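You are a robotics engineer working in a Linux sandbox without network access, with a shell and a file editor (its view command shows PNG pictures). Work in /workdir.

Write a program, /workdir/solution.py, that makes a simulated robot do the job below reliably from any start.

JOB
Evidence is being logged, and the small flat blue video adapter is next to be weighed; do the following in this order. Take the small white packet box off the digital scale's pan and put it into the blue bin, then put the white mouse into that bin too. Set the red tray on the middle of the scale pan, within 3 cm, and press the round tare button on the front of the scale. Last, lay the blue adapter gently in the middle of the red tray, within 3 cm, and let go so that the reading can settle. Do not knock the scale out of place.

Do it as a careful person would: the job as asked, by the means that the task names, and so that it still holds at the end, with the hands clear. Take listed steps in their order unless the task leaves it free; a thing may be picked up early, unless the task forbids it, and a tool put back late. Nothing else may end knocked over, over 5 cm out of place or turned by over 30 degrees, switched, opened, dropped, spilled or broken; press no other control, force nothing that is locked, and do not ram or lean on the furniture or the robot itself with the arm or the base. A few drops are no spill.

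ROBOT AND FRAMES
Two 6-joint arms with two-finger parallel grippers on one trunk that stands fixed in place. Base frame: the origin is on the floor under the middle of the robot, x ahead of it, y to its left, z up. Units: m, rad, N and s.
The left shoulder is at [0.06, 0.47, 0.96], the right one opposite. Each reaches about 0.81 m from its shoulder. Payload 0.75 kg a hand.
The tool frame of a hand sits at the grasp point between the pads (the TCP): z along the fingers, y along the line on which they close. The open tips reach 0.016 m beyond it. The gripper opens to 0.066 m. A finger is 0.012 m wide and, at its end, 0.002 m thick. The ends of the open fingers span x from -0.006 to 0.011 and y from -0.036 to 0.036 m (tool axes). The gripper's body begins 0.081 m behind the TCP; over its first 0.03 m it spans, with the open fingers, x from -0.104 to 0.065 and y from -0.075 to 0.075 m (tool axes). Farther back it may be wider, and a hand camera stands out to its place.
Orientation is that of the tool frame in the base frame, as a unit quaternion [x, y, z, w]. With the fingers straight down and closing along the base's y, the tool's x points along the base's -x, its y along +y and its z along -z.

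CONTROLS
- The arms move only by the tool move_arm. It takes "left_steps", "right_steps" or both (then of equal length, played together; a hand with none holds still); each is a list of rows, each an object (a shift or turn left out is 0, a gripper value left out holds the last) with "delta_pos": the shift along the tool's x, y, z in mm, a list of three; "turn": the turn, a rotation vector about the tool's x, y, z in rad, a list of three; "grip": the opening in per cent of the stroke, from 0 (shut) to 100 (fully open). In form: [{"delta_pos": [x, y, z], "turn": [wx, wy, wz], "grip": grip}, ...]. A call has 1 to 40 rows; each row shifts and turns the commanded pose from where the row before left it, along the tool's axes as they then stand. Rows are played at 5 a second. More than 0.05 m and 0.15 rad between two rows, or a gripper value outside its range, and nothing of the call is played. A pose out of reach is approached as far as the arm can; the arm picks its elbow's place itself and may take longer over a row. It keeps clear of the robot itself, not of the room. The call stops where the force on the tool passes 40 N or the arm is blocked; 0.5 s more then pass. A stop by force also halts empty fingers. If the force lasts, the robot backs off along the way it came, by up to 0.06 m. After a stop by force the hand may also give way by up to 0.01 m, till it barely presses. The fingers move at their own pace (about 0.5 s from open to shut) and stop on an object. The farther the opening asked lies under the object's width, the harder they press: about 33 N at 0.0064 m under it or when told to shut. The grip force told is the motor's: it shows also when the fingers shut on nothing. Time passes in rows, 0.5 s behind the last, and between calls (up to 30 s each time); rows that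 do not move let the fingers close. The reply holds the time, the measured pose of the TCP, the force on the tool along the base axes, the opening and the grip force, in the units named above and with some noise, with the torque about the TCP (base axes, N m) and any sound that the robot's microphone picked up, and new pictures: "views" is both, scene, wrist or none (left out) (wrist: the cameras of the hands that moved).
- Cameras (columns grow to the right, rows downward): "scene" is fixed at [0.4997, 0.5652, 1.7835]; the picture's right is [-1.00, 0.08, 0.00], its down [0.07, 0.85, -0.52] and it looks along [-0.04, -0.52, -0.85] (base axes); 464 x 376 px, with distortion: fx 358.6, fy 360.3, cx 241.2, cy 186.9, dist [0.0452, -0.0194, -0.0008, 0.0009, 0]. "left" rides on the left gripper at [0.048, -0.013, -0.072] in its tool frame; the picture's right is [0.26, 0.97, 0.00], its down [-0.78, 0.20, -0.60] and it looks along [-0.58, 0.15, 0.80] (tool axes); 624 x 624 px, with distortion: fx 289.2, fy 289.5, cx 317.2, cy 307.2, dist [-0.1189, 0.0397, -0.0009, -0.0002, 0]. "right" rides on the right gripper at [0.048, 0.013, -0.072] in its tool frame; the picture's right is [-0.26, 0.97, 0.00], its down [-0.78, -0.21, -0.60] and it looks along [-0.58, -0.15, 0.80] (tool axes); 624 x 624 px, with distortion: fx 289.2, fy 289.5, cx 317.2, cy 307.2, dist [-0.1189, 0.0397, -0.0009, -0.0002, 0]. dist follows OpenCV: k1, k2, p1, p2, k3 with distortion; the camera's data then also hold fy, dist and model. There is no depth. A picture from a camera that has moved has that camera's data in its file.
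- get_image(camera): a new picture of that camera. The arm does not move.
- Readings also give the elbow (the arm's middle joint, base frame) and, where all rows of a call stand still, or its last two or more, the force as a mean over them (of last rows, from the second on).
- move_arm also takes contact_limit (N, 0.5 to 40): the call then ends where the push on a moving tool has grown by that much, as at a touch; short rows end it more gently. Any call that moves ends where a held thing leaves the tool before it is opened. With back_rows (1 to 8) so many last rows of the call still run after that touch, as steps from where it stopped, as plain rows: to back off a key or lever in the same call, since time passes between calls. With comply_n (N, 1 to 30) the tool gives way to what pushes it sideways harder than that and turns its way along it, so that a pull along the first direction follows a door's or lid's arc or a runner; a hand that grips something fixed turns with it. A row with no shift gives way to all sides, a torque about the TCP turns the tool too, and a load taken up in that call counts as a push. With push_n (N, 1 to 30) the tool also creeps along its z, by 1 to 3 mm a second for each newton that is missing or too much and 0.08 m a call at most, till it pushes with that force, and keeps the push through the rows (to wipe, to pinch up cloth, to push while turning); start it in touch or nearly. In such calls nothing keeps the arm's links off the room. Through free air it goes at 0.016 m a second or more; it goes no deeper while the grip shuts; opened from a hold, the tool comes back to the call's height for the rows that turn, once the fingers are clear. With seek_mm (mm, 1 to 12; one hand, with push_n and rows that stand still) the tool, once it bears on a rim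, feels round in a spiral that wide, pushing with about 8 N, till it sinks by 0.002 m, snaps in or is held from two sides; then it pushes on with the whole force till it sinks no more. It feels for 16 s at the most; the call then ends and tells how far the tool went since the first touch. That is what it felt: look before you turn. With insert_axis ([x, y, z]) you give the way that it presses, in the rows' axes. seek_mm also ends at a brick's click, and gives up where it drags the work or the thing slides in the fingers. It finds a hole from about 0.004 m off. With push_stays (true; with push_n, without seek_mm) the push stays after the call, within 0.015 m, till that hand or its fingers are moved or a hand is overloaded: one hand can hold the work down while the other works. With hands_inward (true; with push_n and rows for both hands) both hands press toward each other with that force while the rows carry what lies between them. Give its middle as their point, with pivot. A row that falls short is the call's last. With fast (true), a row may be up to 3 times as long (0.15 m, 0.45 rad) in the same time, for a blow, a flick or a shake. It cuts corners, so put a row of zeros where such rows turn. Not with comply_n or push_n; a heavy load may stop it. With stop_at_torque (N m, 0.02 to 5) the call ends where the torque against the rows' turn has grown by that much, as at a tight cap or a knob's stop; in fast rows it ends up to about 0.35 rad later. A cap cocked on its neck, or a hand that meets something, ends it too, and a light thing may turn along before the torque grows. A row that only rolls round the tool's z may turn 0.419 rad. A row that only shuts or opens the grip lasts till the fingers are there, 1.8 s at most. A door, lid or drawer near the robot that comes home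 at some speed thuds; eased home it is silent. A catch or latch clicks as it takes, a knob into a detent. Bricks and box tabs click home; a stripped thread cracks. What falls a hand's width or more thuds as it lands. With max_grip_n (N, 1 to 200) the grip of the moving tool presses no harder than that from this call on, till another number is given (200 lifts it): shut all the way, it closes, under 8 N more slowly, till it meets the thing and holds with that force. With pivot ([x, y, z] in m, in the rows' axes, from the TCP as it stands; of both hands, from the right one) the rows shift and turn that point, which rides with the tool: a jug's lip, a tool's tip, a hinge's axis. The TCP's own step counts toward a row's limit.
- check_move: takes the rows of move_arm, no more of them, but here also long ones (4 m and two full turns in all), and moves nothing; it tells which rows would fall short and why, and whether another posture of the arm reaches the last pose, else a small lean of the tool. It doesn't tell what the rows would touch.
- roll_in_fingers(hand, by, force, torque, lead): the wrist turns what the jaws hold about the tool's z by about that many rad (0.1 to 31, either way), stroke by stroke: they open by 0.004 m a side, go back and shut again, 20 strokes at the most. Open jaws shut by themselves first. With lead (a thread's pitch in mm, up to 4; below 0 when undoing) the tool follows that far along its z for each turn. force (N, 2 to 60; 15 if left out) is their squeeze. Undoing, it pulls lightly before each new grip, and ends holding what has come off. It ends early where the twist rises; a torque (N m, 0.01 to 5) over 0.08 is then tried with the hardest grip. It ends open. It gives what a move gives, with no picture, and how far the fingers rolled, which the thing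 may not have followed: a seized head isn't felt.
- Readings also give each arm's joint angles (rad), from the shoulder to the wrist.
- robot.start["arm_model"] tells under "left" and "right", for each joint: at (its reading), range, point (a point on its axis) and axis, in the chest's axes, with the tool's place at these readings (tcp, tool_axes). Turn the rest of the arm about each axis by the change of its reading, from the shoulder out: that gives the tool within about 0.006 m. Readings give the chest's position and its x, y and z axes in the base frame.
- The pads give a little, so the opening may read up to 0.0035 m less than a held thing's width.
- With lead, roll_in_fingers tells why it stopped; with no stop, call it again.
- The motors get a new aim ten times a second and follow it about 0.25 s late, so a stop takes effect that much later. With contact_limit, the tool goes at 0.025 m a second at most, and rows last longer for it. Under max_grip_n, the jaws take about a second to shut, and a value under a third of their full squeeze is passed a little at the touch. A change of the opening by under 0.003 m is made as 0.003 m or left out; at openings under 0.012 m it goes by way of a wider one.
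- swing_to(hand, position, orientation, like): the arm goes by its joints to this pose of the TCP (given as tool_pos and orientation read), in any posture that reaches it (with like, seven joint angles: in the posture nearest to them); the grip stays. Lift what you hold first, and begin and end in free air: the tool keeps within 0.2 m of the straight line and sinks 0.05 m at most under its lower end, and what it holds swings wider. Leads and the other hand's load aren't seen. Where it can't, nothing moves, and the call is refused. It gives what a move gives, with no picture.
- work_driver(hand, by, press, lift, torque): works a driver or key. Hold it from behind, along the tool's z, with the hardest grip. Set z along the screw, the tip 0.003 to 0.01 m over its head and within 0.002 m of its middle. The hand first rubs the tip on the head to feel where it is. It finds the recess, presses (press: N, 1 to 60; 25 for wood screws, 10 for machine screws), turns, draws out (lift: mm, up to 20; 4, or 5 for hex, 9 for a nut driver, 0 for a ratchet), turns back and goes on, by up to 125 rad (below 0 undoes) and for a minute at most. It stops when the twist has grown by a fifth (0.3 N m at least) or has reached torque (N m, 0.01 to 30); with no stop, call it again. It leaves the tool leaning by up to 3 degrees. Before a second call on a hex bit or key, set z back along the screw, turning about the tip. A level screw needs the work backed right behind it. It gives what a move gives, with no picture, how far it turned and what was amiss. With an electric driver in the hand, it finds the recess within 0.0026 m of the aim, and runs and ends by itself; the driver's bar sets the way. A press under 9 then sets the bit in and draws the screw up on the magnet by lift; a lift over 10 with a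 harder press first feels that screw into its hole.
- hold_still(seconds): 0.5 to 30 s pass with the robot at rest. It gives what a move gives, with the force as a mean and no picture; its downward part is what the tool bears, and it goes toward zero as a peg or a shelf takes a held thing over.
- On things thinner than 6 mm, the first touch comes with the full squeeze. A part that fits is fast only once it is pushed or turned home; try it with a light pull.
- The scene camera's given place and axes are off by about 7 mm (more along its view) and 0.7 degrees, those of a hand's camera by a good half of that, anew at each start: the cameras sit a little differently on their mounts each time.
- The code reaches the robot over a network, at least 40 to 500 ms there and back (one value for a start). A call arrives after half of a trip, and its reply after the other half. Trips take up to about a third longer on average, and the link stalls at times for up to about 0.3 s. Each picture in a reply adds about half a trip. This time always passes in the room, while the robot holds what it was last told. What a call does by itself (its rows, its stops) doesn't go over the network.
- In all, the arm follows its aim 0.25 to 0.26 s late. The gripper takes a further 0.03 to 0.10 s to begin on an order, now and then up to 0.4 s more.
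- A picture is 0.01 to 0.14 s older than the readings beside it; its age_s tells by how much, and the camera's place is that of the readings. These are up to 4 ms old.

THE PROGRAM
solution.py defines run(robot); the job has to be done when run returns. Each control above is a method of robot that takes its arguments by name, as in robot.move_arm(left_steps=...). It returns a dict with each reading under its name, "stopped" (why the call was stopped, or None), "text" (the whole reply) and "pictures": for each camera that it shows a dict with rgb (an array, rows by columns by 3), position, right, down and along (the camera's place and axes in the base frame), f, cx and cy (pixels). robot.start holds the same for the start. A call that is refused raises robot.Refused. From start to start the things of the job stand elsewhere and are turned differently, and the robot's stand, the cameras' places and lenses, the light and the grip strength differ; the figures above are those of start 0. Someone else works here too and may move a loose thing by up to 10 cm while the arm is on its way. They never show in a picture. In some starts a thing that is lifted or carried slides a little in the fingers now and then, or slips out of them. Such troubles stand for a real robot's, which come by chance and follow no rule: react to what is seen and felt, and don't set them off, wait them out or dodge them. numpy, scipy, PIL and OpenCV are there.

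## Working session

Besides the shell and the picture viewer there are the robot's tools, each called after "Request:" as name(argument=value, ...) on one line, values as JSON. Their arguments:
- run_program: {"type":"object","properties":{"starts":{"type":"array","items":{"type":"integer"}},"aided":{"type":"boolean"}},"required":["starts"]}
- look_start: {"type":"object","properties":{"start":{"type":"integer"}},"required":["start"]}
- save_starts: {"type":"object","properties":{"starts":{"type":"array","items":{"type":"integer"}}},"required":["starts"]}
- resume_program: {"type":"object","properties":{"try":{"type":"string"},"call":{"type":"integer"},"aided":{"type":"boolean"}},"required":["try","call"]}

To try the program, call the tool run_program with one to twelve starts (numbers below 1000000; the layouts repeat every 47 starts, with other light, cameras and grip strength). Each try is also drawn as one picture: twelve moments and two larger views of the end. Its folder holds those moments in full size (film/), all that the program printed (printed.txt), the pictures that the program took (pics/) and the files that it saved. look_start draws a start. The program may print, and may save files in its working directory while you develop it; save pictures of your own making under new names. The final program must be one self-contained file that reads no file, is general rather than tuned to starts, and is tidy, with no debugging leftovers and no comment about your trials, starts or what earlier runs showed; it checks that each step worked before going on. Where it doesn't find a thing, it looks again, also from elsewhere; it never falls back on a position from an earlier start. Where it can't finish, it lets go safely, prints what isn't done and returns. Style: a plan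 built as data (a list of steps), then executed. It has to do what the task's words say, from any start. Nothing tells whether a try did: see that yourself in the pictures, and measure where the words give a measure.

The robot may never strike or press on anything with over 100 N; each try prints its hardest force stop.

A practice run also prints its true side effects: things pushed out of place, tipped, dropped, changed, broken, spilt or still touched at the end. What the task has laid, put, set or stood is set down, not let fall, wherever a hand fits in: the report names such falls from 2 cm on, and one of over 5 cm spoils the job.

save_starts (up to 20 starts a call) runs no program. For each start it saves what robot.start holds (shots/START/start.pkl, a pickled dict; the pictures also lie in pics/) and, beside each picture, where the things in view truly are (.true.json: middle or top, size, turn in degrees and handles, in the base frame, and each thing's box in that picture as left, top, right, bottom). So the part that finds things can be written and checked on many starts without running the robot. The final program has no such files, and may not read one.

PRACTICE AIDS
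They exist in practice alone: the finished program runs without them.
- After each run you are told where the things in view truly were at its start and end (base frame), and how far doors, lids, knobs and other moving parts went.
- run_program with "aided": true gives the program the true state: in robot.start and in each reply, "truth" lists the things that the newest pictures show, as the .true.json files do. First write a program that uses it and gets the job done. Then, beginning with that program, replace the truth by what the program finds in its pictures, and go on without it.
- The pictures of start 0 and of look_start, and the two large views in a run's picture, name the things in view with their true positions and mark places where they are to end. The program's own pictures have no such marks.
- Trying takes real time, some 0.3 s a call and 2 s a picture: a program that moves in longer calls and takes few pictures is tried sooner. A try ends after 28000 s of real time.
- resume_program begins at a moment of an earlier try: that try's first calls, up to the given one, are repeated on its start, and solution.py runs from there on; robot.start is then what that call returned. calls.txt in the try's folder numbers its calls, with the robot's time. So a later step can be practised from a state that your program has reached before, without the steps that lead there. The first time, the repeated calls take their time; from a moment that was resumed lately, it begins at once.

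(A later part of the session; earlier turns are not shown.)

```bash
cd /workdir; cat dev/src/c_*.py dev/src/d_*.py
```

```text
# ---------------------------------------------------------------- the arms

SHOULDERS = {"left": np.array([0.06, 0.47, 0.96]), "right": np.array([0.06, -0.47, 0.96])}
UPPER_ARM, FOREARM, HAND = 0.3059, 0.3, 0.1997
REACH, EASY, UTMOST = 0.597, -0.016, 0.006  # of the wrist from the shoulder, and how much more is easy or possible
JOINT_RANGE = np.array([(-3.03, -1.6, 0.12, -3.03, -1.8, -3.03), (3.03, 1.4, 3.0, 3.03, 2.18, 3.03)])
FULL_OPENING, TIP = 0.066, 0.016
DOWN = np.diag([-1.0, 1.0, -1.0])


def other_side(side):
    return "left" if side == "right" else "right"


def elbow_of(side, joints):
    return SHOULDERS[side] + (about(2, joints[..., 0]) @ about(1, joints[..., 1]))[..., 2] * UPPER_ARM


def wrist_of(tool):
    return tool[..., :3, 3] - HAND * tool[..., :3, 2]


def tool_of(side, joints):
    swing, lift, bend, twist, flex, roll = np.moveaxis(joints, -1, 0)
    forearm = about(2, swing) @ about(1, lift + bend)
    hand = forearm @ about(2, twist) @ about(1, flex) @ about(2, roll)
    return frame(elbow_of(side, joints) + forearm[..., 2] * FOREARM + hand[..., 2] * HAND, hand)


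def joints_of(side, tool):
    """Joint angles, elbow up, for a pose of the tool."""
    x, y, z = np.moveaxis(wrist_of(tool) - SHOULDERS[side], -1, 0)
    bend = np.arccos(np.clip((x * x + y * y + z * z - UPPER_ARM ** 2 - FOREARM ** 2) / (2 * UPPER_ARM * FOREARM), -1, 1))
    swing = np.arctan2(y, x)
    lift = np.arctan2(np.hypot(x, y), z) - np.arctan2(FOREARM * np.sin(bend), UPPER_ARM + FOREARM * np.cos(bend))
    hand = about(1, -lift - bend) @ about(2, -swing) @ tool[..., :3, :3]
    return np.stack([swing, lift, bend, np.arctan2(hand[..., 1, 2], hand[..., 0, 2]),
                     np.arccos(np.clip(hand[..., 2, 2], -1, 1)), np.arctan2(hand[..., 2, 1], -hand[..., 2, 0])], -1)


def overreach(side, tool):
    return length(wrist_of(tool) - SHOULDERS[side]) - REACH


def within_reach(side, tool, stretch=0.0):
    """The pose, drawn level towards the shoulder if the arm is too short for it."""
    arm = wrist_of(tool) - SHOULDERS[side]
    level = arm * (1, 1, 0)
    excess = length(level) - np.sqrt(np.maximum((REACH + stretch) ** 2 - arm[..., 2] ** 2, 0.01))
    return shift(tool, -np.maximum(excess, 0)[..., None] * unit(level))


def pointing(heading, tilt):
    """The tool tilted from straight down towards the heading, with its camera on the underside."""
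    return about(2, heading) @ about(1, -np.asarray(tilt)) @ DOWN


def wedge(*sections):
    return np.array([(x * half, y, z) for half, inner, outer, z in sections for x in (-1, 1) for y in (inner, outer)])


FINGER = Shape([wedge((0.0051, 0.0009, 0.0028, 0.017), (0.0167, 0.0033, 0.018, -0.03))], "dark",
               [wedge((0.0167, 0.0033, 0.018, -0.03), (0.022, 0.003, 0.03, -0.045), (0.028, 0.003, 0.03, -0.08))],
               step=0.002, lowest_edge=-0.025)


def finger_places(opening):
    return [frame([0, side * opening / 2, 0], about(2, np.pi * (side < 0))) for side in (-1, 1)]


def rods(*ends):
    """Balls (x, y, z, radius) strung between pairs of end balls."""
    return np.vstack([np.linspace(start, end, 1 + int(np.ceil(length(np.subtract(start, end)) / (start[3] + end[3]))))
                      for start, end in ends])


FINGER_BALLS = rods(*(pair for x in (-1, 1) for pair in (
    ((0.004 * x, 0.002, 0.0135, 0.0025), (0.011 * x, 0.011, -0.03, 0.007)),
    ((0.013 * x, 0.017, -0.047, 0.012), (0.017 * x, 0.016, -0.07, 0.013)))))
BODY_BALLS = rods(((0.024, -0.063, -0.093, 0.013), (0.024, 0.063, -0.093, 0.013)),
                  ((-0.024, -0.063, -0.093, 0.013), (-0.024, 0.063, -0.093, 0.013)),
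                  ((0, -0.056, -0.103, 0.022), (0, 0.056, -0.103, 0.022)),
                  ((0.053, -0.014, -0.082, 0.016), (0.053, 0.014, -0.082, 0.016)),
                  ((-0.07, 0, -0.12, 0.032), (-0.098, 0, -0.122, 0.034)),
                  ((0, 0, -0.135, 0.048), (0, 0, -0.21, 0.048)))


def hand_balls(opening):
    """Balls that fill the hand, in the tool frame: the fingers first, then the body."""
    finger = FINGER_BALLS + (0, opening / 2, 0, 0)
    return np.vstack([finger, finger * (1, -1, 1, 1), BODY_BALLS])


def arm_balls(side, tool, opening):
    """Balls that fill the whole arm, in the base frame."""
    hand = hand_balls(opening)
    wrist, elbow, shoulder = (np.append(point, 0.04) for point in (
        wrist_of(tool), elbow_of(side, joints_of(side, tool)), SHOULDERS[side]))
    return np.vstack([np.c_[apply(tool, hand[:, :3]), hand[:, 3] + 0.008],
                      np.linspace(wrist, elbow, 8), np.linspace(elbow, shoulder, 8)])


# ---------------------------------------------------------------- pictures
# Poses and points are in the camera's frame here.

class Picture:
    """A picture with its lens, and the colour channels in which the things stand out."""

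    def __init__(self, camera, data):
        self.camera = camera
        self.rgb = data["rgb"]
        self.size = np.array(self.rgb.shape[1::-1])
        self.focal = np.array([data["f"], data.get("fy", data["f"])])
        self.centre = np.array([data["cx"], data["cy"]])
        self.lens = np.array(data.get("dist", np.zeros(5)))
        axes = Rotation.from_matrix(np.column_stack([data["right"], data["down"], data["along"]]))
        self.pose = frame(data["position"], axes.as_matrix())
        image = cv2.GaussianBlur(self.rgb.astype(np.float32), (0, 0), 0.9)
        red, green, blue = cv2.split(image)
        total = red + green + blue + 30
        self.channels = {
            None: np.sqrt(image / 255),
            "red": np.clip(np.minimum(red + blue - 2 * green, red - blue) / total / 0.3, 0, 1.3),
            "blue": np.clip(np.minimum(blue - red, 1.6 * (blue - green)) / total / 0.25, 0, 1.3),
            "white": 1.5 * np.log(image.min(2) + 20),
            "dark": -np.log(image.max(2) + 20),
        }
        self.edge_maps = {}

    def project(self, points):
        """Pixels of points; those out of view come to lie far outside the picture."""
        depth = np.maximum(points[..., 2], 1e-6)
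        x, y = np.clip(points[..., 0] / depth, -3, 3), np.clip(points[..., 1] / depth, -3, 3)
        k1, k2, p1, p2 = self.lens[:4]
        square = np.minimum(x * x + y * y, 3)
        radial = 1 + square * (k1 + k2 * square)
        bent = np.stack([x * radial + 2 * p1 * x * y + p2 * (square + 2 * x * x),
                         y * radial + 2 * p2 * x * y + p1 * (square + 2 * y * y)], -1)
        return bent * self.focal + self.centre

    def inside(self, pixels, margin=4):
        return ((pixels > margin) & (pixels < self.size - 1 - margin)).all(-1)

    def sample(self, colour, pixels):
        """A channel's values at a table of pixels."""
        return cv2.remap(self.channels[colour], pixels.astype(np.float32), None, cv2.INTER_LINEAR,
                         borderMode=cv2.BORDER_REPLICATE)

    def edge_map(self, colour, shrink):
        """For 16 directions, how near each pixel of the shrunk picture lies to an edge that faces that way."""
        if (colour, shrink) not in self.edge_maps:
            image = cv2.resize(self.channels[colour], None, fx=1 / shrink, fy=1 / shrink, interpolation=cv2.INTER_AREA)
            dx, dy = (np.atleast_3d(cv2.Sobel(image, -1, *order)) / 8 for order in ((1, 0), (0, 1)))
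            maps = []
            for cos, sin in ring(1, 16)[:, :2].astype(np.float32):
                across, along = dx * cos + dy * sin, length(dy * cos - dx * sin)
                fall = np.maximum((-across[..., 0] if colour else length(across)) - 1.5 * along, 0)
                strength = cv2.dilate(fall / (fall + (0.05 if colour else 0.012)), np.ones((3, 3)))
                maps.append(np.pad(cv2.GaussianBlur(strength, (0, 0), 1.0), 1))
            self.edge_maps[colour, shrink] = np.array(maps)
        return self.edge_maps[colour, shrink]


class Edges:
    """The edges of one body that a camera should see, and the edges that the picture has near them."""

    def __init__(self, picture, shape, pose, others=(), balls=np.zeros((0, 4))):
        self.picture, self.shape = picture, shape
        points, across, outline, coloured = shape.edges(pose)
        keep = picture.inside(picture.project(points))
        for other, place in others:
            keep[keep] = ~other.hits(place, points[keep], shrink=-0.002 if other is FINGER else 0.0005).any(0)
        depth = unit(points) @ balls[:, :3].T
        keep &= ~((length(balls[:, :3]) ** 2 - depth ** 2 < balls[:, 3] ** 2) & (depth > 0)
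                  & (depth < length(points)[:, None])).any(1)
        self.seen_share = (outline & keep).sum() / max(1, outline.sum())
        self.points, across, self.outline, self.coloured = points[keep], across[keep], outline[keep], coloured[keep]
        self.local = apply(inv(pose), self.points)
        self.pixels = picture.project(self.points)
        along = picture.project(self.points + 1e-4 * np.cross(unit(self.points), across)) - self.pixels
        self.normals = unit(along[:, ::-1] * (1, -1))
        self.normals *= np.sign(self.advance(self.points + 1e-4 * across))[:, None]
        slopes = np.stack([self.advance(self.points + step) for step in 1e-6 * np.eye(3)], 1) / 1e-6
        self.by_twist = np.c_[slopes, np.cross(self.points - pose[:3, 3], slopes)]

    def advance(self, points):
        """How far across its edge each point has moved in the picture."""
        return ((self.picture.project(points) - self.pixels) * self.normals).sum(-1)

    def rough_match(self, poses, shrink):
        """For each of many poses near its own, how well a shrunk picture bears out the body's edges."""
        every = 1 + len(self.local) // 90
        pixels = self.picture.project(apply(poses, self.local[::every]))
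        normals, coloured = self.normals[::every], self.coloured[::every]
        direction = np.floor(np.arctan2(normals[:, 1], normals[:, 0]) * 8 / np.pi).astype(int) % 16
        strength = np.zeros(pixels.shape[:2])
        for colour, chosen in ((self.shape.colour, coloured), (None, ~coloured)):
            maps = self.picture.edge_map(colour, shrink)
            index = np.clip((pixels[:, chosen] + 0.5) / shrink + 1, 0, np.array(maps.shape[:0:-1]) - 1).astype(int)
            strength[:, chosen] = maps[direction[chosen], index[..., 1], index[..., 0]]
        weights = np.where(self.outline[::every], 1.0, 0.4)
        return strength @ weights / weights.sum()

    def search(self, radius):
        """Note the picture's edges within so many pixels across each expected one."""
        steps = np.arange(-radius - 1.5, radius + 1.6, 0.5)
        self.offsets = steps[2:-2]
        lines = self.pixels[:, None] + steps[:, None] * self.normals[:, None]
        profile = self.picture.sample(None, lines)
        change = length(profile[:, 2:] - profile[:, :-2]) / 0.02
        if self.shape.colour:
            profile = self.picture.sample(self.shape.colour, lines)
            change = np.where(self.coloured[:, None], (profile[:, :-2] - profile[:, 2:]) / 0.06, 0.7 * change)
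        inner = np.maximum(change[:, 1:-1], 0)
        self.strength = ((inner >= change[:, 2:]) & (inner > change[:, :-2])) * inner ** 2 / (inner ** 2 + 1)

    def spill(self):
        """Which outline points have the body's own colour beyond them, as they would not if it were there."""
        if self.shape.colour not in ("red", "blue"):
            return np.zeros(len(self.pixels), bool)
        return self.coloured & (self.picture.sample(self.shape.colour, (self.pixels + 4 * self.normals)[None])[0] > 0.55)

    def pull(self, pose, width):
        """For each point of the body at this pose: its way to the edges near it, and their strength."""
        apart = self.offsets - self.advance(apply(pose, self.local))[:, None]
        weights = self.strength * np.exp(-0.5 * (apart / width) ** 2)
        total = weights.sum(1)
        return (weights * apart).sum(1) / (total + 1e-9), total
```

```bash
cd /workdir; cat dev/src/e_*.py
```

```text
# ---------------------------------------------------------------- where everything is

def spreads(shifts, turns):
    return np.r_[np.broadcast_to(shifts, 3), np.broadcast_to(turns, 3) * DEGREE]


# The unknowns, six numbers each, and how far off they may be at first. Each arm has offsets in its
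# joints, a camera that sits off its place, and a sway that changes as its posture does.
SWAY = spreads(0.003, 0.5)
UNKNOWNS = {
    "scene": spreads(0.007, 0.7),
    **{(side, "joints"): np.array([1.3, 1.3, 1.3, 2.5, 2.5, 2.5]) * DEGREE for side in SHOULDERS},
    **{(side, "mount"): spreads((0.004, 0.003, 0.0055), 0.4) for side in SHOULDERS},
    **{(side, "sway"): SWAY for side in SHOULDERS},
    **{name: spreads(0.01, 1) for name in SHAPES},
}
SLOTS = {key: slice(6 * index, 6 * index + 6) for index, key in enumerate(UNKNOWNS)}


class Estimate:
    """The poses of the things, hands and cameras, with their errors as one Gaussian."""

    def __init__(self):
        self.spread = np.diag(np.concatenate(list(UNKNOWNS.values())) ** 2)
        self.errors = np.zeros(len(self.spread))
        self.anchors, self.holders = {}, {}
        self.joints, self.openings, self.mounts = {}, {}, {}

    def drift(self, key, kept, noise):
        """Keep so much of an unknown's value, and add noise to it."""
        slot, factors = SLOTS[key], np.ones(len(self.errors))
        factors[slot] = kept
        self.errors = self.errors * factors
        self.spread = self.spread * np.outer(factors, factors)
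        self.spread[slot, slot] += np.diag(noise ** 2)

    def read_arm(self, side, tool):
        joints = joints_of(side, tool)
        kept = np.exp(-length(joints - self.joints.get(side, joints)) / 1.5)
        self.drift((side, "sway"), kept, SWAY * np.sqrt(1 - kept ** 2))
        self.joints[side] = joints

    def put(self, name, pose, spread, holder=None):
        """Start afresh with a thing at this pose; the spread of a held thing is in the tool's axes."""
        self.anchors[name] = inv(self.tool(holder)) @ pose if holder else pose
        self.holders[name] = holder
        self.drift(name, 0.0, spread)

    def lose(self, name):
        self.anchors.pop(name, None)
        self.holders.pop(name, None)

    def held_by(self, side):
        return next((name for name, holder in self.holders.items() if holder == side), None)

    def error(self, key, errors=None):
        return (self.errors if errors is None else errors)[..., SLOTS[key]]

    def tool(self, side, errors=None):
        joints = self.joints[side] + self.error((side, "joints"), errors)
        return nudge(tool_of(side, joints), self.error((side, "sway"), errors))

    def joints_for(self, side, tool):
        """What the joints read when the tool truly has this pose."""
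        return joints_of(side, nudge(tool, -self.error((side, "sway")))) - self.error((side, "joints"))

    def pose(self, name, errors=None):
        pose = nudge(self.anchors[name], self.error(name, errors))
        return self.tool(self.holders[name], errors) @ pose if self.holders[name] else pose

    def camera(self, picture, errors=None):
        side = picture.camera
        if side == "scene":
            return nudge(picture.pose, self.error("scene", errors))
        return self.tool(side, errors) @ nudge(self.mounts[side], self.error((side, "mount"), errors))

    def surfaces(self, name):
        """The surfaces besides the desk on which the thing could be, as (owner, pose, half size)."""
        return [(owner, self.pose(owner) @ frame(height * UP), half) for owner, (height, half) in SURFACES.items()
                if owner in self.anchors and not self.holders[owner]
                and list(SHAPES).index(owner) < list(SHAPES).index(name)]

    def ground(self, name, points):
        """The height at which the thing would rest over each point."""
        heights = np.full(len(points), DESK_TOP)
        for _, pose, half in self.surfaces(name):
            over = (np.abs(apply(inv(pose), points)[:, :2]) < half).all(1)
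            heights[over] = np.maximum(heights[over], pose[2, 3])
        return heights


FINGERS = ["first finger", "second finger"]
STAGES = ((7, 6, 5, 4, 3), (3, 2.5, 2, 1.5), (1.5, 1.2, 1, 1))  # how far edges pull, in pixels


class View:
    """One picture set against an estimate, which it improves."""

    def __init__(self, picture, estimate):
        self.picture, self.estimate = picture, copy.deepcopy(estimate)
        self.support, self.seen_share = {}, {}
        balls = np.vstack([arm_balls(side, estimate.tool(side), estimate.openings[side])
                           for side in SHOULDERS if side != picture.camera])
        self.balls = np.c_[apply(inv(estimate.camera(picture)), balls[:, :3]), balls[:, 3]]

    def bodies(self, errors=None):
        """Each known thing, and the fingers before the camera, as (shape, pose in the camera's frame)."""
        estimate, side = self.estimate, self.picture.camera
        to_camera = inv(estimate.camera(self.picture, errors))
        bodies = {name: (SHAPES[name], to_camera @ estimate.pose(name, errors)) for name in estimate.anchors}
        if side != "scene":
            tool = to_camera @ estimate.tool(side, errors)
            bodies.update({name: (FINGER, tool @ place)
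                           for name, place in zip(FINGERS, finger_places(estimate.openings[side]))})
        return bodies

    def edges(self, names, errors=None):
        bodies = self.bodies(errors)
        edges = {name: Edges(self.picture, *bodies[name], [bodies[key] for key in bodies if key != name], self.balls)
                 for name in names}
        self.seen_share.update({name: edges[name].seen_share for name in names})
        return {name: edges[name] for name in names if edges[name].outline.sum() >= 8}

    def guesses(self, names):
        """Starting points for a fit: many random values of the errors, of which the likeliest are varied further."""
        edges, root = self.edges(names), np.linalg.cholesky(self.estimate.spread)
        if not edges:
            return []
        seeds = self.estimate.errors[None]
        for tries, step, kept in ((4000, 1.7, 60), (40, 0.6, 20), (60, 0.3, 3)):
            draws = RANDOM.normal(size=(len(seeds), tries, len(root))) * RANDOM.uniform(0.1, step, (len(seeds), tries, 1))
            errors = (seeds[:, None] + draws @ root.T).reshape(-1, len(root))
            bodies = self.bodies(errors)
            scores = sum(len(edges[name].local) ** 0.5 * edges[name].rough_match(bodies[name][1], 3) for name in edges)
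            order = np.argsort(-scores)
            if len(seeds) > 1:
                order = order[np.sort(np.unique(order // tries, return_index=True)[1])]
            seeds = errors[order[:kept]]
        return list(seeds)

    def fit(self, names, errors=None, stages=STAGES):
        """Draw the estimate onto the picture's edges, from coarse to fine, and note each body's support."""
        estimate = self.estimate
        errors = estimate.errors if errors is None else errors
        information = prior = inv(estimate.spread)
        edges = {}
        for stage in stages:
            edges = self.edges(names, errors)
            varied = self.bodies(errors + np.vstack([0 * errors, 1e-6 * np.eye(len(errors))]))
            slopes, scales = {}, {}
            for name in edges:
                poses = varied[name][1]
                slopes[name] = edges[name].by_twist @ gap(poses[0], poses[1:]).T / 1e-6
                doubt = np.sqrt(((slopes[name] @ estimate.spread) * slopes[name]).sum(1).mean())
                size = length(edges[name].pixels.std(0))
                scales[name] = np.clip(min(doubt, size / 4) / 7, 0.25, 1.5)
                edges[name].search(int(3 * max(1.0, stage[0] * scales[name])) + 1)
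            for width in stage:
                bodies, information, pull = self.bodies(errors), prior, prior @ (estimate.errors - errors)
                for name in edges:
                    own_width = max(1.0, width * scales[name])
                    way, total = edges[name].pull(bodies[name][1], own_width)
                    weights = total / (total + 0.15) / (3 * own_width) ** 2
                    information = information + slopes[name].T @ (slopes[name] * weights[:, None])
                    pull = pull + slopes[name].T @ (weights * way)
                errors = errors + 1.4 * np.linalg.solve(information, pull)
        bodies = self.bodies(errors)
        for name, found in edges.items():
            total = found.pull(bodies[name][1], 1.5)[1]
            self.support[name] = np.where(found.spill(), -1, np.minimum(total / 0.4, 1))[found.outline].mean()
        self.merit = sum(self.support[name] * found.outline.sum() for name, found in edges.items())
        self.strain = (errors - estimate.errors) @ prior @ (errors - estimate.errors)
        estimate.errors, estimate.spread = errors, inv(information)
        self.found_edges = edges
        return self
```

```bash
cd /workdir; cat dev/src/f_*.py
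```

```text
# ---------------------------------------------------------------- finding things

WORK_AREA = (np.array([0.2, -0.75]), np.array([0.85, 0.75]))
CLEAR, SUPPORTED, REFUTED = 0.78, 0.62, 0.35  # shares of a thing's outline that a picture bears out


def likely_spots(view, name, rest, around, radius):
    """Spots on the desk or a surface over which the thing's middle may be, with the picture's cell of each."""
    picture, estimate, shape = view.picture, view.estimate, SHAPES[name]
    camera = estimate.camera(picture)
    distance = length(camera[:3, 3] - (around if radius < 1 else (0.5, camera[1, 3] / 2, DESK_TOP)))
    size = length(shape.high[:2] - shape.low[:2]) / 2 * picture.focal[0] / distance
    shrink = int(np.clip(size / 14, 1, 4))
    grid = block(*(np.arange(-0.1 * side, 1.1 * side, 2 * shrink) for side in picture.size), [1])
    rays = np.c_[(grid[:, :2] - picture.centre) / picture.focal, grid[:, 2]] @ camera[:3, :3].T
    half_height = np.ptp(shape.corners @ rest[2]) / 2
    spots, cells = [], []
    for level, height in enumerate([DESK_TOP] + [pose[2, 3] for _, pose, _ in estimate.surfaces(name)]):
        span = (height + half_height - camera[2, 3]) / np.minimum(rays[:, 2], -1e-6)
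        points = camera[:3, 3] + rays * span[:, None] - half_height * UP
        keep = (span > 0) & ((points[:, :2] > WORK_AREA[0]) & (points[:, :2] < WORK_AREA[1])).all(1)
        keep &= (length((points - around)[:, :2]) < radius) & (np.abs(estimate.ground(name, points) - height) < 1e-6)
        if shape.colour and keep.any():
            extent = np.sort(shape.high[:2] - shape.low[:2])
            probes = np.vstack([ring(0.28 * extent[0], 6), ring(0.8 * extent[1], 8)]) + half_height * UP
            pixels = picture.project(apply(inv(camera), points[keep][None] + probes[:, None]))
            values = np.hstack([picture.sample(shape.colour, chunk)
                                for chunk in np.array_split(pixels, 1 + keep.sum() // 30000, axis=1)])
            keep[keep] = np.sort(values[:6], axis=0)[-3] - np.sort(values[6:], axis=0)[2] > 0.35
        spots.append(points[keep])
        cells.append(np.floor(grid[keep, :2] / 70) @ (1, 100) + 10000 * level)
    return np.vstack(spots), np.concatenate(cells), size, shrink


def rough_poses(view, name, around, radius, rests):
    """The few poses of the thing that match the picture best, out of a grid of spots and turns."""
    shape, to_camera = SHAPES[name], inv(view.estimate.camera(view.picture))
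    others = [body for key, body in view.bodies().items() if key != name]
    ranked = []
    for rest in rests:
        spots, cells, size, shrink = likely_spots(view, name, rest, around, radius)
        span = TURNS.get(name, np.pi)
        rotations = about(2, np.linspace(-span, span, 4 * int(span * max(size / shrink, 9) / 7 + 1), endpoint=False))
        for cell, rotation in itertools.product(np.unique(cells), rotations @ rest):
            poses = resting(name, rotation, spots[cells == cell])
            edges = Edges(view.picture, shape, to_camera @ resting(name, rotation, spots[cells == cell].mean(0)))
            if edges.seen_share > 0.3:
                scores = edges.rough_match(to_camera @ poses, shrink)
                ranked.append((scores.max() * edges.seen_share ** 0.3, poses[scores.argmax()]))
    rescored = []
    for score, pose in sorted(ranked, key=lambda entry: -entry[0])[:40]:
        edges = Edges(view.picture, shape, to_camera @ pose, others, view.balls)
        if edges.seen_share > 0.3:
            rescored.append((edges.rough_match(to_camera @ pose[None], shrink)[0] * edges.seen_share ** 0.3, pose))
    chosen = []
    for _, pose in sorted(rescored, key=lambda entry: -entry[0]):
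        if not any(near(pose, other, 0.015, 25 * DEGREE) for other in chosen):
            chosen.append(pose)
    return chosen[:6]


def looks_white(view, name):
    """Whether the thing is without hue and lighter than the desk, which a grey one is not."""
    edges = view.found_edges[name]
    pixels = edges.pixels[edges.outline]
    inner, outer = (np.log(view.picture.sample(None, (pixels.mean(0) + (pixels - pixels.mean(0)) * factor)[None])[0] ** 2
                           + 0.01) for factor in (0.55, 1.5))
    (red, green, blue), around = np.percentile(inner, 70, axis=0), np.median(outer[:, 1])
    light = green > 2 * np.log(np.percentile(view.picture.channels[None][..., 1], 75)) - 0.6
    if view.estimate.pose(name)[2, 3] > DESK_TOP + 0.003:
        return light and red - blue > -0.8
    return light and -0.2 < red - blue < 0.3 and 0.1 < green - around < 1.0


def search(view, name, around, radius, rests):
    """The thing's pose where the picture shows it clearly, and how well it is borne out."""
    best, best_score = None, 0.0
    for pose in rough_poses(view, name, around, radius, rests):
        trial = View(view.picture, view.estimate)
        trial.estimate.put(name, pose, spreads((0.012, 0.012, 0.0005), (0.5, 0.5, 10)))
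        trial.fit([name])
        support, share = trial.support.get(name, 0.0), trial.seen_share[name]
        if support < CLEAR or share < 0.35 or (SHAPES[name].colour == "white" and not looks_white(trial, name)):
            continue
        score = support * share ** 0.2
        if score > best_score:
            best, best_score = trial.estimate.pose(name), score
    return best, best_score
```

```bash
cd /workdir; cat dev/src/g_*.py
```

```text
# ---------------------------------------------------------------- choosing grasps and places

@dataclass(frozen=True)
class Handling:
    """How a thing may be held and set down."""
    pinches: tuple  # each: the point between the pads, the axis they close on, the play along the thing
    width: float
    openings: tuple  # for taking it and for letting go
    tip_depths: tuple  # how far under the thing's top the fingertips may go
    force: float
    lean: float  # the tilt at setting down that begins to matter


HANDLING = {
    "box": Handling((((0, 0, 0.055), 1, 0.02),), 0.05, (0.066, 0.062), (0.03, 0.05), 14, 5 * DEGREE),
    "mouse": Handling((((0, -0.003, 0.01), 0, 0.003),), 0.061, (0.066, 0.066), (0.035, 0.0355), 25, 10 * DEGREE),
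    "tray": Handling(tuple(((0, side * 0.038, 0.015), 1, 0.055) for side in (-1, 1))
                     + tuple(((side * 0.078, 0, 0.015), 0, 0.012) for side in (-1, 1)),
                     0.004, (0.032, 0.028), (0.0155, 0.016), 25, 3 * DEGREE),
    "adapter": Handling((((0, 0, 0.008), 0, 0.004),), 0.04, (0.066, 0.052), (0.013, 0.0135), 15, 4 * DEGREE),
}
STRAIGHT, HOVER, LOWERING = 0.04, 0.065, 0.11  # distances from a grasp or a place


def approach_opening(name):
    return HANDLING[name].openings[0]


def release_opening(name):
    return HANDLING[name].openings[1]


def excess(values, limit, scale):
    return (np.maximum(values - limit, 0) / scale) ** 2


@functools.cache
def thing_balls(name):
    """Points spread evenly over the thing's edges, as balls of no size."""
    points = np.vstack([SHAPES[name].corners, SHAPES[name].points])
    chosen, apart = [], length(points - SHAPES[name].middle)
    for _ in range(44):
        chosen.append(points[apart.argmax()])
        apart = np.minimum(apart, length(points - chosen[-1]))
    return np.c_[chosen, np.zeros(len(chosen))]


def crowding(places, balls, obstacles, margin, floor=0.0):
    """The cost of balls that ride on the places and come near the obstacles; the floor itself may be touched."""
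    points = apply(places, balls[:, :3])
    points[..., 2] = np.maximum(points[..., 2], np.asarray(floor)[..., None] + balls[:, 3] + margin)
    room = points[..., 2] - DESK_TOP
    for name, pose in obstacles.items():
        room = np.minimum(room, SHAPES[name].distance(pose, points, margin + balls[:, 3].max()))
    room = (room - balls[:, 3]).min(-1)
    return excess(-room, -margin, margin / 2) + excess(-room, -0.004, 0.0006)


def awkwardness(side, tool):
    """The cost of a posture near the end of the arm's reach or of a joint's range."""
    joints, reach = joints_of(side, tool), overreach(side, tool)
    return (excess(reach, -0.025, 0.015) + excess(reach, 0, 0.001) + excess(-reach, 0.33, 0.02)
            + excess(np.abs(joints[..., 3]), 1.2, 0.3) + excess(np.abs(joints[..., 4] - 1.25), 0.8, 0.05)
            + excess(np.abs(joints[..., 5]), 2.75, 0.04) + (joints[..., 5] / 4) ** 2)


def backed_off(side, tool, way, distance):
    """The pose drawn back along the way: straight at first, then so that the arm stretches no further."""
    stretch = overreach(side, shift(tool, way * min(distance, STRAIGHT)))
    return within_reach(side, shift(tool, way * distance), np.clip(stretch, EASY, UTMOST))


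@dataclass
class Transfer:
    """One hand taking a thing to a surface. Its free choices are numbers from -1 to 1."""
    side: str
    name: str
    owner: str
    centred: bool
    hold: np.ndarray = None  # the thing's pose in the tool frame, once it is held
    CHOICES = 14

    def take(self, choices, poses):
        """The grasp, the way back from it and its cost."""
        pinch, flip, tilt, slide, depth, back, bank = choices.T[:7]
        handling, pose = HANDLING[self.name], poses[self.name]
        index = np.minimum((pinch + 1) / 2 * len(handling.pinches), len(handling.pinches) - 1).astype(int)
        point, axis, play = (np.array(column)[index] for column in zip(*handling.pinches))
        closing = (pose[..., :3, :3] @ np.eye(3)[axis][..., None])[..., 0]
        heading = np.arctan2(closing[:, 1], closing[:, 0]) + np.where(flip > 0, 0.5, -0.5) * np.pi
        tilt, bank = (20 + 50 * tilt) * DEGREE, 1.5 * handling.lean * bank
        rotation = turn(bank[:, None] * about(2, heading)[..., 0]) @ pointing(heading, tilt)
        heights = apply(pose, SHAPES[self.name].corners)[..., 2]
        spot = apply(pose, point[:, None])[:, 0] + (slide * play)[:, None] * about(2, heading)[..., 0]
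        spot -= 0.008 * rotation[..., 2]
        spot[:, 2] = (heights.max(-1) - np.interp(depth, (-1, 1), handling.tip_depths)
                      + 0.005 * np.abs(np.sin(tilt)) + TIP * np.cos(tilt)
                      + np.abs(np.sin(bank)) * approach_opening(self.name) / 2)
        tool = frame(spot, rotation)
        way = unit(UP * (1 - back[:, None]) - rotation[..., 2] * (1 + back[:, None]))
        cost = (tilt / 0.7) ** 2 + slide ** 2 + 0.2 * (1 - depth) + 0.2 * (1 - back) + 2.0 * (index > 1)
        cost += (3 * bank / handling.lean) ** 2 + excess(np.abs(closing[:, 2]), 0.3, 0.01)
        cost += self.passage(tool, way, (0, 0.03, HOVER), approach_opening(self.name), poses, heights.min(-1))
        return tool, way, cost

    def passage(self, tool, way, distances, opening, poses, floor, hold=None):
        """The cost of the hand, and of what it holds, on the last stretch to a pose."""
        balls = hand_balls(opening)
        fingers, body = balls[:-len(BODY_BALLS)], balls[-len(BODY_BALLS):]
        others = {name: pose for name, pose in poses.items() if name != self.name}
        stretch = np.maximum(*(overreach(self.side, shift(tool, way * distance)) for distance in (0, STRAIGHT)))
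        cost = awkwardness(self.side, tool) + excess(stretch, -0.008, 0.004) + excess(stretch, 0.002, 0.002)
        worst = 0
        for distance in distances:
            place = backed_off(self.side, tool, way, distance)
            here = crowding(place, body, poses, 0.016) + crowding(place, fingers, others, 0.009, floor)
            if self.name in SURFACES:  # one finger reaches into it
                here += crowding(place, fingers, {self.name: poses[self.name]}, 0.011, floor + SURFACES[self.name][0])
            if hold is not None:
                here += crowding(place @ hold, thing_balls(self.name), others, 0.012, floor)
            worst = np.maximum(worst, here)
        return cost + worst

    def put(self, choices, poses, hold):
        """The thing's pose at letting go, the way back from there and the cost; poses gets its pose at rest."""
        x, y, yaw, pitch, roll, drop, back = choices.T[7:]
        handling, shape = HANDLING[self.name], SHAPES[self.name]
        height, half = SURFACES[self.owner]
        surface = poses[self.owner] @ frame(height * UP)
        offset = np.c_[x, y] * (0.016 if self.centred else half)
        spot = apply(surface, np.c_[offset, 0 * x][:, None])[:, 0]
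        level = about(2, yaw * 1.1 * np.pi) @ rest_of(poses[self.name])
        lean, drop = 3 * handling.lean * np.c_[pitch, roll, 0 * x], 0.014 * np.maximum(drop, 0)
        pose = resting(self.name, turn(lean) @ level, spot + drop[:, None] * UP)
        poses[self.name] = resting(self.name, level, spot)
        tool = pose @ inv(hold)
        way = unit(UP * (1 - back[:, None]) - tool[:, :3, 2] * (1 + back[:, None]))
        spare = (half - np.abs(apply(inv(surface) @ pose, shape.corners)[..., :2]).max(1)).min(1)
        tips = apply(tool, hand_balls(release_opening(self.name))[:, :3])[..., 2].min(1) - 0.0025 - spot[:, 2]
        cost = (length(lean) / handling.lean) ** 2 + (drop / 0.005) ** 2 + excess(-tips, 0, 0.001) + 0.1 * (1 + back)
        cost += excess(-spare, -0.012, 0.005) + excess(-spare, -0.005, 0.0006) + self.centred * (length(offset) / 0.006) ** 2
        cost += self.passage(tool, way, (0, 0.035, 0.065, 0.088, LOWERING), release_opening(self.name), poses, spot[:, 2], hold)
        return pose, way, cost


def rest_of(pose):
    """The rotation that rests a thing on the side that is lowest now."""
    upward = pose.reshape(-1, 4, 4)[0, 2, :3]
    axis = np.eye(3)[np.abs(upward).argmax()] * np.sign(upward[np.abs(upward).argmax()])
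    return about(0, np.pi) if axis[2] < 0 else turn(np.cross(axis, UP) * np.pi / 2)


def levelled(pose):
    """The rotation that a thing comes to when it is let go on a surface."""
    rest = rest_of(pose)
    yaw = pose[:3, :3] @ rest.T
    return about(2, np.arctan2(yaw[1, 0] - yaw[0, 1], yaw[0, 0] + yaw[1, 1])) @ rest


@dataclass
class Course:
    """Transfers with the choices made for them, and for the first one the grasp and the pose at letting go."""
    transfers: list
    choices: np.ndarray
    cost: float
    grasp: np.ndarray
    grasp_way: np.ndarray
    target: np.ndarray
    target_way: np.ndarray


def play_through(transfers, choices, poses):
    """The cost of each row of choices for transfers done one after the other, and the poses of the first."""
    poses, total, first = dict(poses), 0, None
    for transfer, own in zip(transfers, np.split(choices, len(transfers), axis=1)):
        grasp, grasp_way, cost, hold = np.zeros((len(own), 4, 4)), np.zeros((len(own), 3)), 0, transfer.hold
        if hold is None:
            grasp, grasp_way, cost = transfer.take(own, poses)
            hold = inv(grasp) @ poses[transfer.name]
        if transfer.name != transfers[0].name:
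            cost = np.minimum(cost, 10 + np.log1p(cost))  # a later thing can be handed over on the pan
        target, target_way, put_cost = transfer.put(own, poses, hold)
        total = total + cost + put_cost
        first = first or (grasp, grasp_way, target, target_way)
    return total, first


def climb(transfers, poses, start=None):
    """Good choices for the transfers: random ones are varied and mixed, and ever fewer of the best are kept."""
    size, rounds = Transfer.CHOICES, 14 * len(transfers) + 8
    choices = RANDOM.uniform(-1, 1, (2000, size * len(transfers)))
    choices *= np.tile([1, 1, 1, 1, 1, 1, 0.3, 0.6, 0.6, 1, 0.4, 0.4, 0.5, 1], len(transfers))
    if start is not None:
        choices[0] = start
    costs = play_through(transfers, choices, poses)[0]
    for count, step in zip(np.geomspace(80, 3, rounds).astype(int), np.geomspace(0.5, 0.04, rounds)):
        order = np.argsort(costs)[:count]
        choices, costs = choices[order], costs[order]
        shape = (count, 400 // count, choices.shape[1])
        change = RANDOM.normal(size=shape) * step * RANDOM.lognormal(0, 0.8, shape[:2] + (1,))
        tries = np.clip(choices[:, None] + change * (RANDOM.random(shape) < 3.5 / shape[2]), -1, 1)
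        mixed = RANDOM.random(shape[:2] + (len(transfers),)) < 0.1 * (len(transfers) > 1)
        tries = np.where(mixed.repeat(size, -1), choices[RANDOM.integers(count, size=shape[:2])], tries)
        tried = play_through(transfers, tries.reshape(-1, shape[2]), poses)[0].reshape(shape[:2])
        better = tried.min(1) < costs
        choices[better], costs[better] = tries[np.arange(count), tried.argmin(1)][better], tried.min(1)[better]
    best = choices[costs.argmin()]
    return Course(transfers, best, costs.min(), *(part[0] for part in play_through(transfers, best[None], poses)[1]))


def best_course(transfers, poses, start=None):
    """The course of least cost; the search is repeated where the room is tight but not hopelessly so."""
    courses = [climb(transfers, poses, start)]
    while len(courses) < 3 and 6 * len(transfers) < min(course.cost for course in courses) < 300:
        courses.append(climb(transfers, poses))
    return min(courses, key=lambda course: course.cost)
```

```bash
cd /workdir; cat dev/src/h_*.py
```

```text
# ---------------------------------------------------------------- moving the arms

class Setback(Exception):
    """Something did not go as planned; the step looks afresh and tries again."""


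FAST, CAREFUL, SLOW = 0.03, 0.012, 0.004  # m a row
STRETCHED = 0.65  # the elbow's bend


def joint_lag(joints, drag):
    """How far the joints trail their command: they sag, and friction drags against their last movement."""
    reach = UPPER_ARM * np.sin(joints[1]) + FOREARM * np.sin(joints[1] + joints[2])
    friction = np.array([2.4, 6.6 + 28 * reach, 8, 2.5, 4, 2.6])
    return (drag * friction - (0, 57 * reach - 5, 4.5, 0, 0, 0)) / 1000


def line(start, end, pace, spin=0):
    """Poses from start to end that turn about the vertical and lean by the least; spin adds whole turns."""
    x, y, z, w = Rotation.from_matrix(end[:3, :3] @ start[:3, :3].T).as_quat(canonical=True)
    yaw = 2 * np.arctan2(z, w) + 2 * np.pi * spin
    lean = rotvec(end[:3, :3] @ (about(2, yaw) @ start[:3, :3]).T)
    way = end[:3, 3] - start[:3, 3]
    count = int(max(length(way), (abs(yaw) + length(lean)) * 0.25) / pace) + 1
    share = np.linspace(0, 1, count + 1)[1:]
    leans = turn(share[:, None] * (about(2, yaw * (share - 1)) @ lean))
    return frame(start[:3, 3] + share[:, None] * way, leans @ about(2, yaw * share) @ start[:3, :3])


def swing(side, start, end, pace):
    """Poses from start to end between which each joint turns evenly."""
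    first, last = joints_of(side, np.array([start, end]))
    count = int(length((last - first) * (0.6, 0.6, 0.4, 0.25, 0.25, 0.25)) / pace) + 1
    return tool_of(side, np.linspace(first, last, count + 1)[1:])


def route(side, start, end, balls, obstacles, pace):
    """The lowest path of up, across and down that keeps the balls on the tool clear of the obstacles."""
    paths, ends = [], np.array([start, end])
    stretches = np.maximum(overreach(side, ends), EASY)
    for height, inward in itertools.product(np.arange(0.88, 1.22, 0.025), (0, 0.08)):
        raised = within_reach(side, shift(ends, np.maximum(height - ends[:, 2, 3:], 0) * UP), stretches)
        top, beyond = shift(raised, (-inward, 0, 0))
        up = within_reach(side, line(start, top, pace), stretches[0])
        down = within_reach(side, line(beyond, end, pace), stretches[1])
        level = [(0, within_reach(side, line(top, beyond, pace, spin), stretches.max())) for spin in (0, -1, 1)]
        for handicap, across in level + [(1, swing(side, top, beyond, pace))]:
            path = np.concatenate([up, across, down])
            joints = joints_of(side, path)
            if np.abs(np.diff(joints, axis=0)).max() < 1:
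                cost = crowding(path, balls, obstacles, 0.03) + excess(overreach(side, path), EASY, 0.01)
                cost += excess(np.abs(joints[:, 4] - 1.27), 0.85, 0.01) + excess(np.abs(joints[:, 5]), 2.95, 0.02)
                paths.append((cost.max() + 0.05 * cost.sum() + 0.03 * len(path) + handicap, path))
    if not paths:
        raise Setback("no way for the arm")
    return min(paths, key=lambda entry: entry[0])[1]


class Arm:
    """Drives one arm so that its hand truly goes where it is asked to, in spite of its soft joints."""

    def __init__(self, side, cell):
        self.side, self.cell = side, cell
        self.bias, self.drag = np.zeros(6), np.zeros(6)
        self.command = self.lead(joints_of(side, self.reading(cell.robot.start)), self.drag)

    def reading(self, reply):
        rotation = Rotation.from_quat(reply[f"{self.side}_orientation"]).as_matrix()
        return frame(reply[f"{self.side}_tool_pos"], rotation)

    @property
    def joints(self):
        return self.cell.estimate.joints[self.side]

    @property
    def tool(self):
        return self.cell.estimate.tool(self.side)

    @property
    def opening(self):
        return self.cell.estimate.openings[self.side]

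    @property
    def load(self):
        return self.cell.estimate.held_by(self.side)

    @property
    def hold(self):
        """The load's pose in the tool frame."""
        return inv(self.tool) @ self.cell.estimate.pose(self.load)

    @property
    def stretch(self):
        """From 0 for a bent arm to 1 for a straight one, which is less exact."""
        return np.clip((1.1 - self.joints[2]) / 0.5, 0, 1)

    def balls(self, opening):
        """Balls that fill the hand and its load, in the tool frame."""
        if not self.load:
            return hand_balls(opening)
        balls = thing_balls(self.load)
        return np.vstack([hand_balls(self.opening), np.c_[apply(self.hold, balls[:, :3]), balls[:, 3]]])

    def lead(self, joints, drag):
        """The command that brings the joints to these angles."""
        return tool_of(self.side, np.clip(joints + self.bias + joint_lag(joints, drag), *JOINT_RANGE))

    def play(self, commands, opening=None, **options):
        """Send the commands as rows; the fingers move on the way, or after it if it is a single step."""
        poses = [self.command]
        for command in commands:
            poses += list(line(poses[-1], command, 0.036))
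        poses.append(poses[-1])
        rows = [{"delta_pos": (1000 * step[:3, 3]).tolist(), "turn": rotvec(step[:3, :3]).tolist()}
                for step in inv(poses[:-1]) @ poses[1:]]
        rows[-1] = {}
        if opening is not None:
            rows[-1 if len(commands) == 1 else 0]["grip"] = 100 * opening / FULL_OPENING
        for first in range(0, len(rows), 40):
            reply = self.cell.robot.move_arm(**{f"{self.side}_steps": rows[first:first + 40]}, **options)
            self.cell.read(reply)
            self.command = poses[min(first + 40, len(rows))]
            if reply["stopped"] or "out of reach" in reply["text"]:
                self.bias, self.drag = np.zeros(6), np.zeros(6)
                self.command = self.reading(reply) if reply["stopped"] else self.lead(self.joints, self.drag)
                return {**reply, "stopped": reply["stopped"] or "out of reach"}
        return reply

    def commands(self, path):
        """The commands for a path.

        Where the lift and the elbow of a stretched arm move against each other, their friction reads as a large
        force. So there they take turns, first the one that raises the hand.
        """
        commands, last = [], self.joints
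        for joints in self.cell.estimate.joints_for(self.side, path):
            self.drag = drag = np.clip(self.drag + (joints - last) / 0.003, -1, 1)
            if min(last[2], joints[2]) > STRETCHED or drag[1] * drag[2] > -0.3:
                commands.append(self.lead(joints, drag))
            else:
                lowering, raising = np.eye(6)[[1, 2] if drag[1] > 0 else [2, 1]]
                for start, end in itertools.pairwise(np.linspace(last, joints, 2 + int(abs(joints[2] - last[2]) / 0.07))):
                    raised = end - (lowering - np.eye(6)[4]) * (lowering @ (end - start))
                    commands += 2 * [self.lead(raised, drag * (1 - 1.3 * lowering))]
                    commands += 2 * [self.lead(end, drag * (1 - 1.3 * raising))]
                self.drag = drag * (1 - 1.3 * raising)
            last = joints
        return commands, last

    def follow(self, path, opening=None, touching=False):
        """Go through the poses. A stop of the stretched arm may come of its friction, so it tries on from there."""
        stalls = 0
        while stalls < 4:
            commands, joints = self.commands(path)
            reply = self.play(commands, opening)
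            if self.load and ("left the tool" in str(reply["stopped"])
                              or self.opening < max(HANDLING[self.load].width - 0.012, 0.0004)):
                self.cell.dropped(self.load)
            if not reply["stopped"]:
                if not touching:
                    self.bias += np.clip(joints - self.joints, -0.012, 0.012)
                return reply
            if self.joints[2] > STRETCHED + 0.15:
                break
            passed = length(gap(path, self.tool) * spreads(1, 10)).argmin()
            path, stalls = path[passed:], stalls + (0.3 if passed else 1)
        self.cell.bumped(self)

    def go(self, goal, pace=CAREFUL, tolerance=0.002):
        """Go straight to a pose."""
        self.arrive(within_reach(self.side, line(self.tool, goal, pace), UTMOST), tolerance)

    def arrive(self, path, tolerance, opening=None):
        """Follow the path and correct what is left of the way; where something blocks it, go back a little."""
        way_back = np.concatenate([path[-2::-1], self.tool[None]])[:4]
        self.follow(path, opening)
        tolerance += 0.003 * self.stretch
        for _ in range(3):
            before = self.tool
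            if near(before, path[-1], tolerance, 10 * tolerance):
                break
            self.follow(path[-1:])
            left = length(np.minimum(gap(self.tool, path[-1])[:3], (1, 1, 0)))  # hanging low is not being blocked
            if left > tolerance and near(self.tool, before, left / 4, 1):
                self.bias[:] = 0
                if left > 0.006 + 0.004 * self.stretch:
                    self.follow(way_back)
                    self.cell.bumped(self)
                break

    def travel(self, goal, opening=None, tolerance=0.006):
        """Go to a pose over or around whatever is in the way; an empty hand opens as asked."""
        pace, opening = (0.7 * FAST, None) if self.load else (FAST, opening)
        balls = self.balls(max(self.opening, opening or 0))
        self.arrive(route(self.side, self.tool, goal, balls, self.cell.standing(), pace), tolerance, opening)

    def grip(self, opening, **options):
        """Cease to push, and move the fingers."""
        self.drag *= 0.3
        self.play([self.lead(self.joints, self.drag)], opening, **options)

    def withdraw(self, way, distance):
        """Draw the hand back the way it came."""
        distances = [*np.arange(1, 5) * 0.007, *np.linspace(0.035, distance, 1 + round((distance - 0.035) / CAREFUL))]
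        self.follow(np.array([backed_off(self.side, self.tool, way, distance) for distance in distances]))
```

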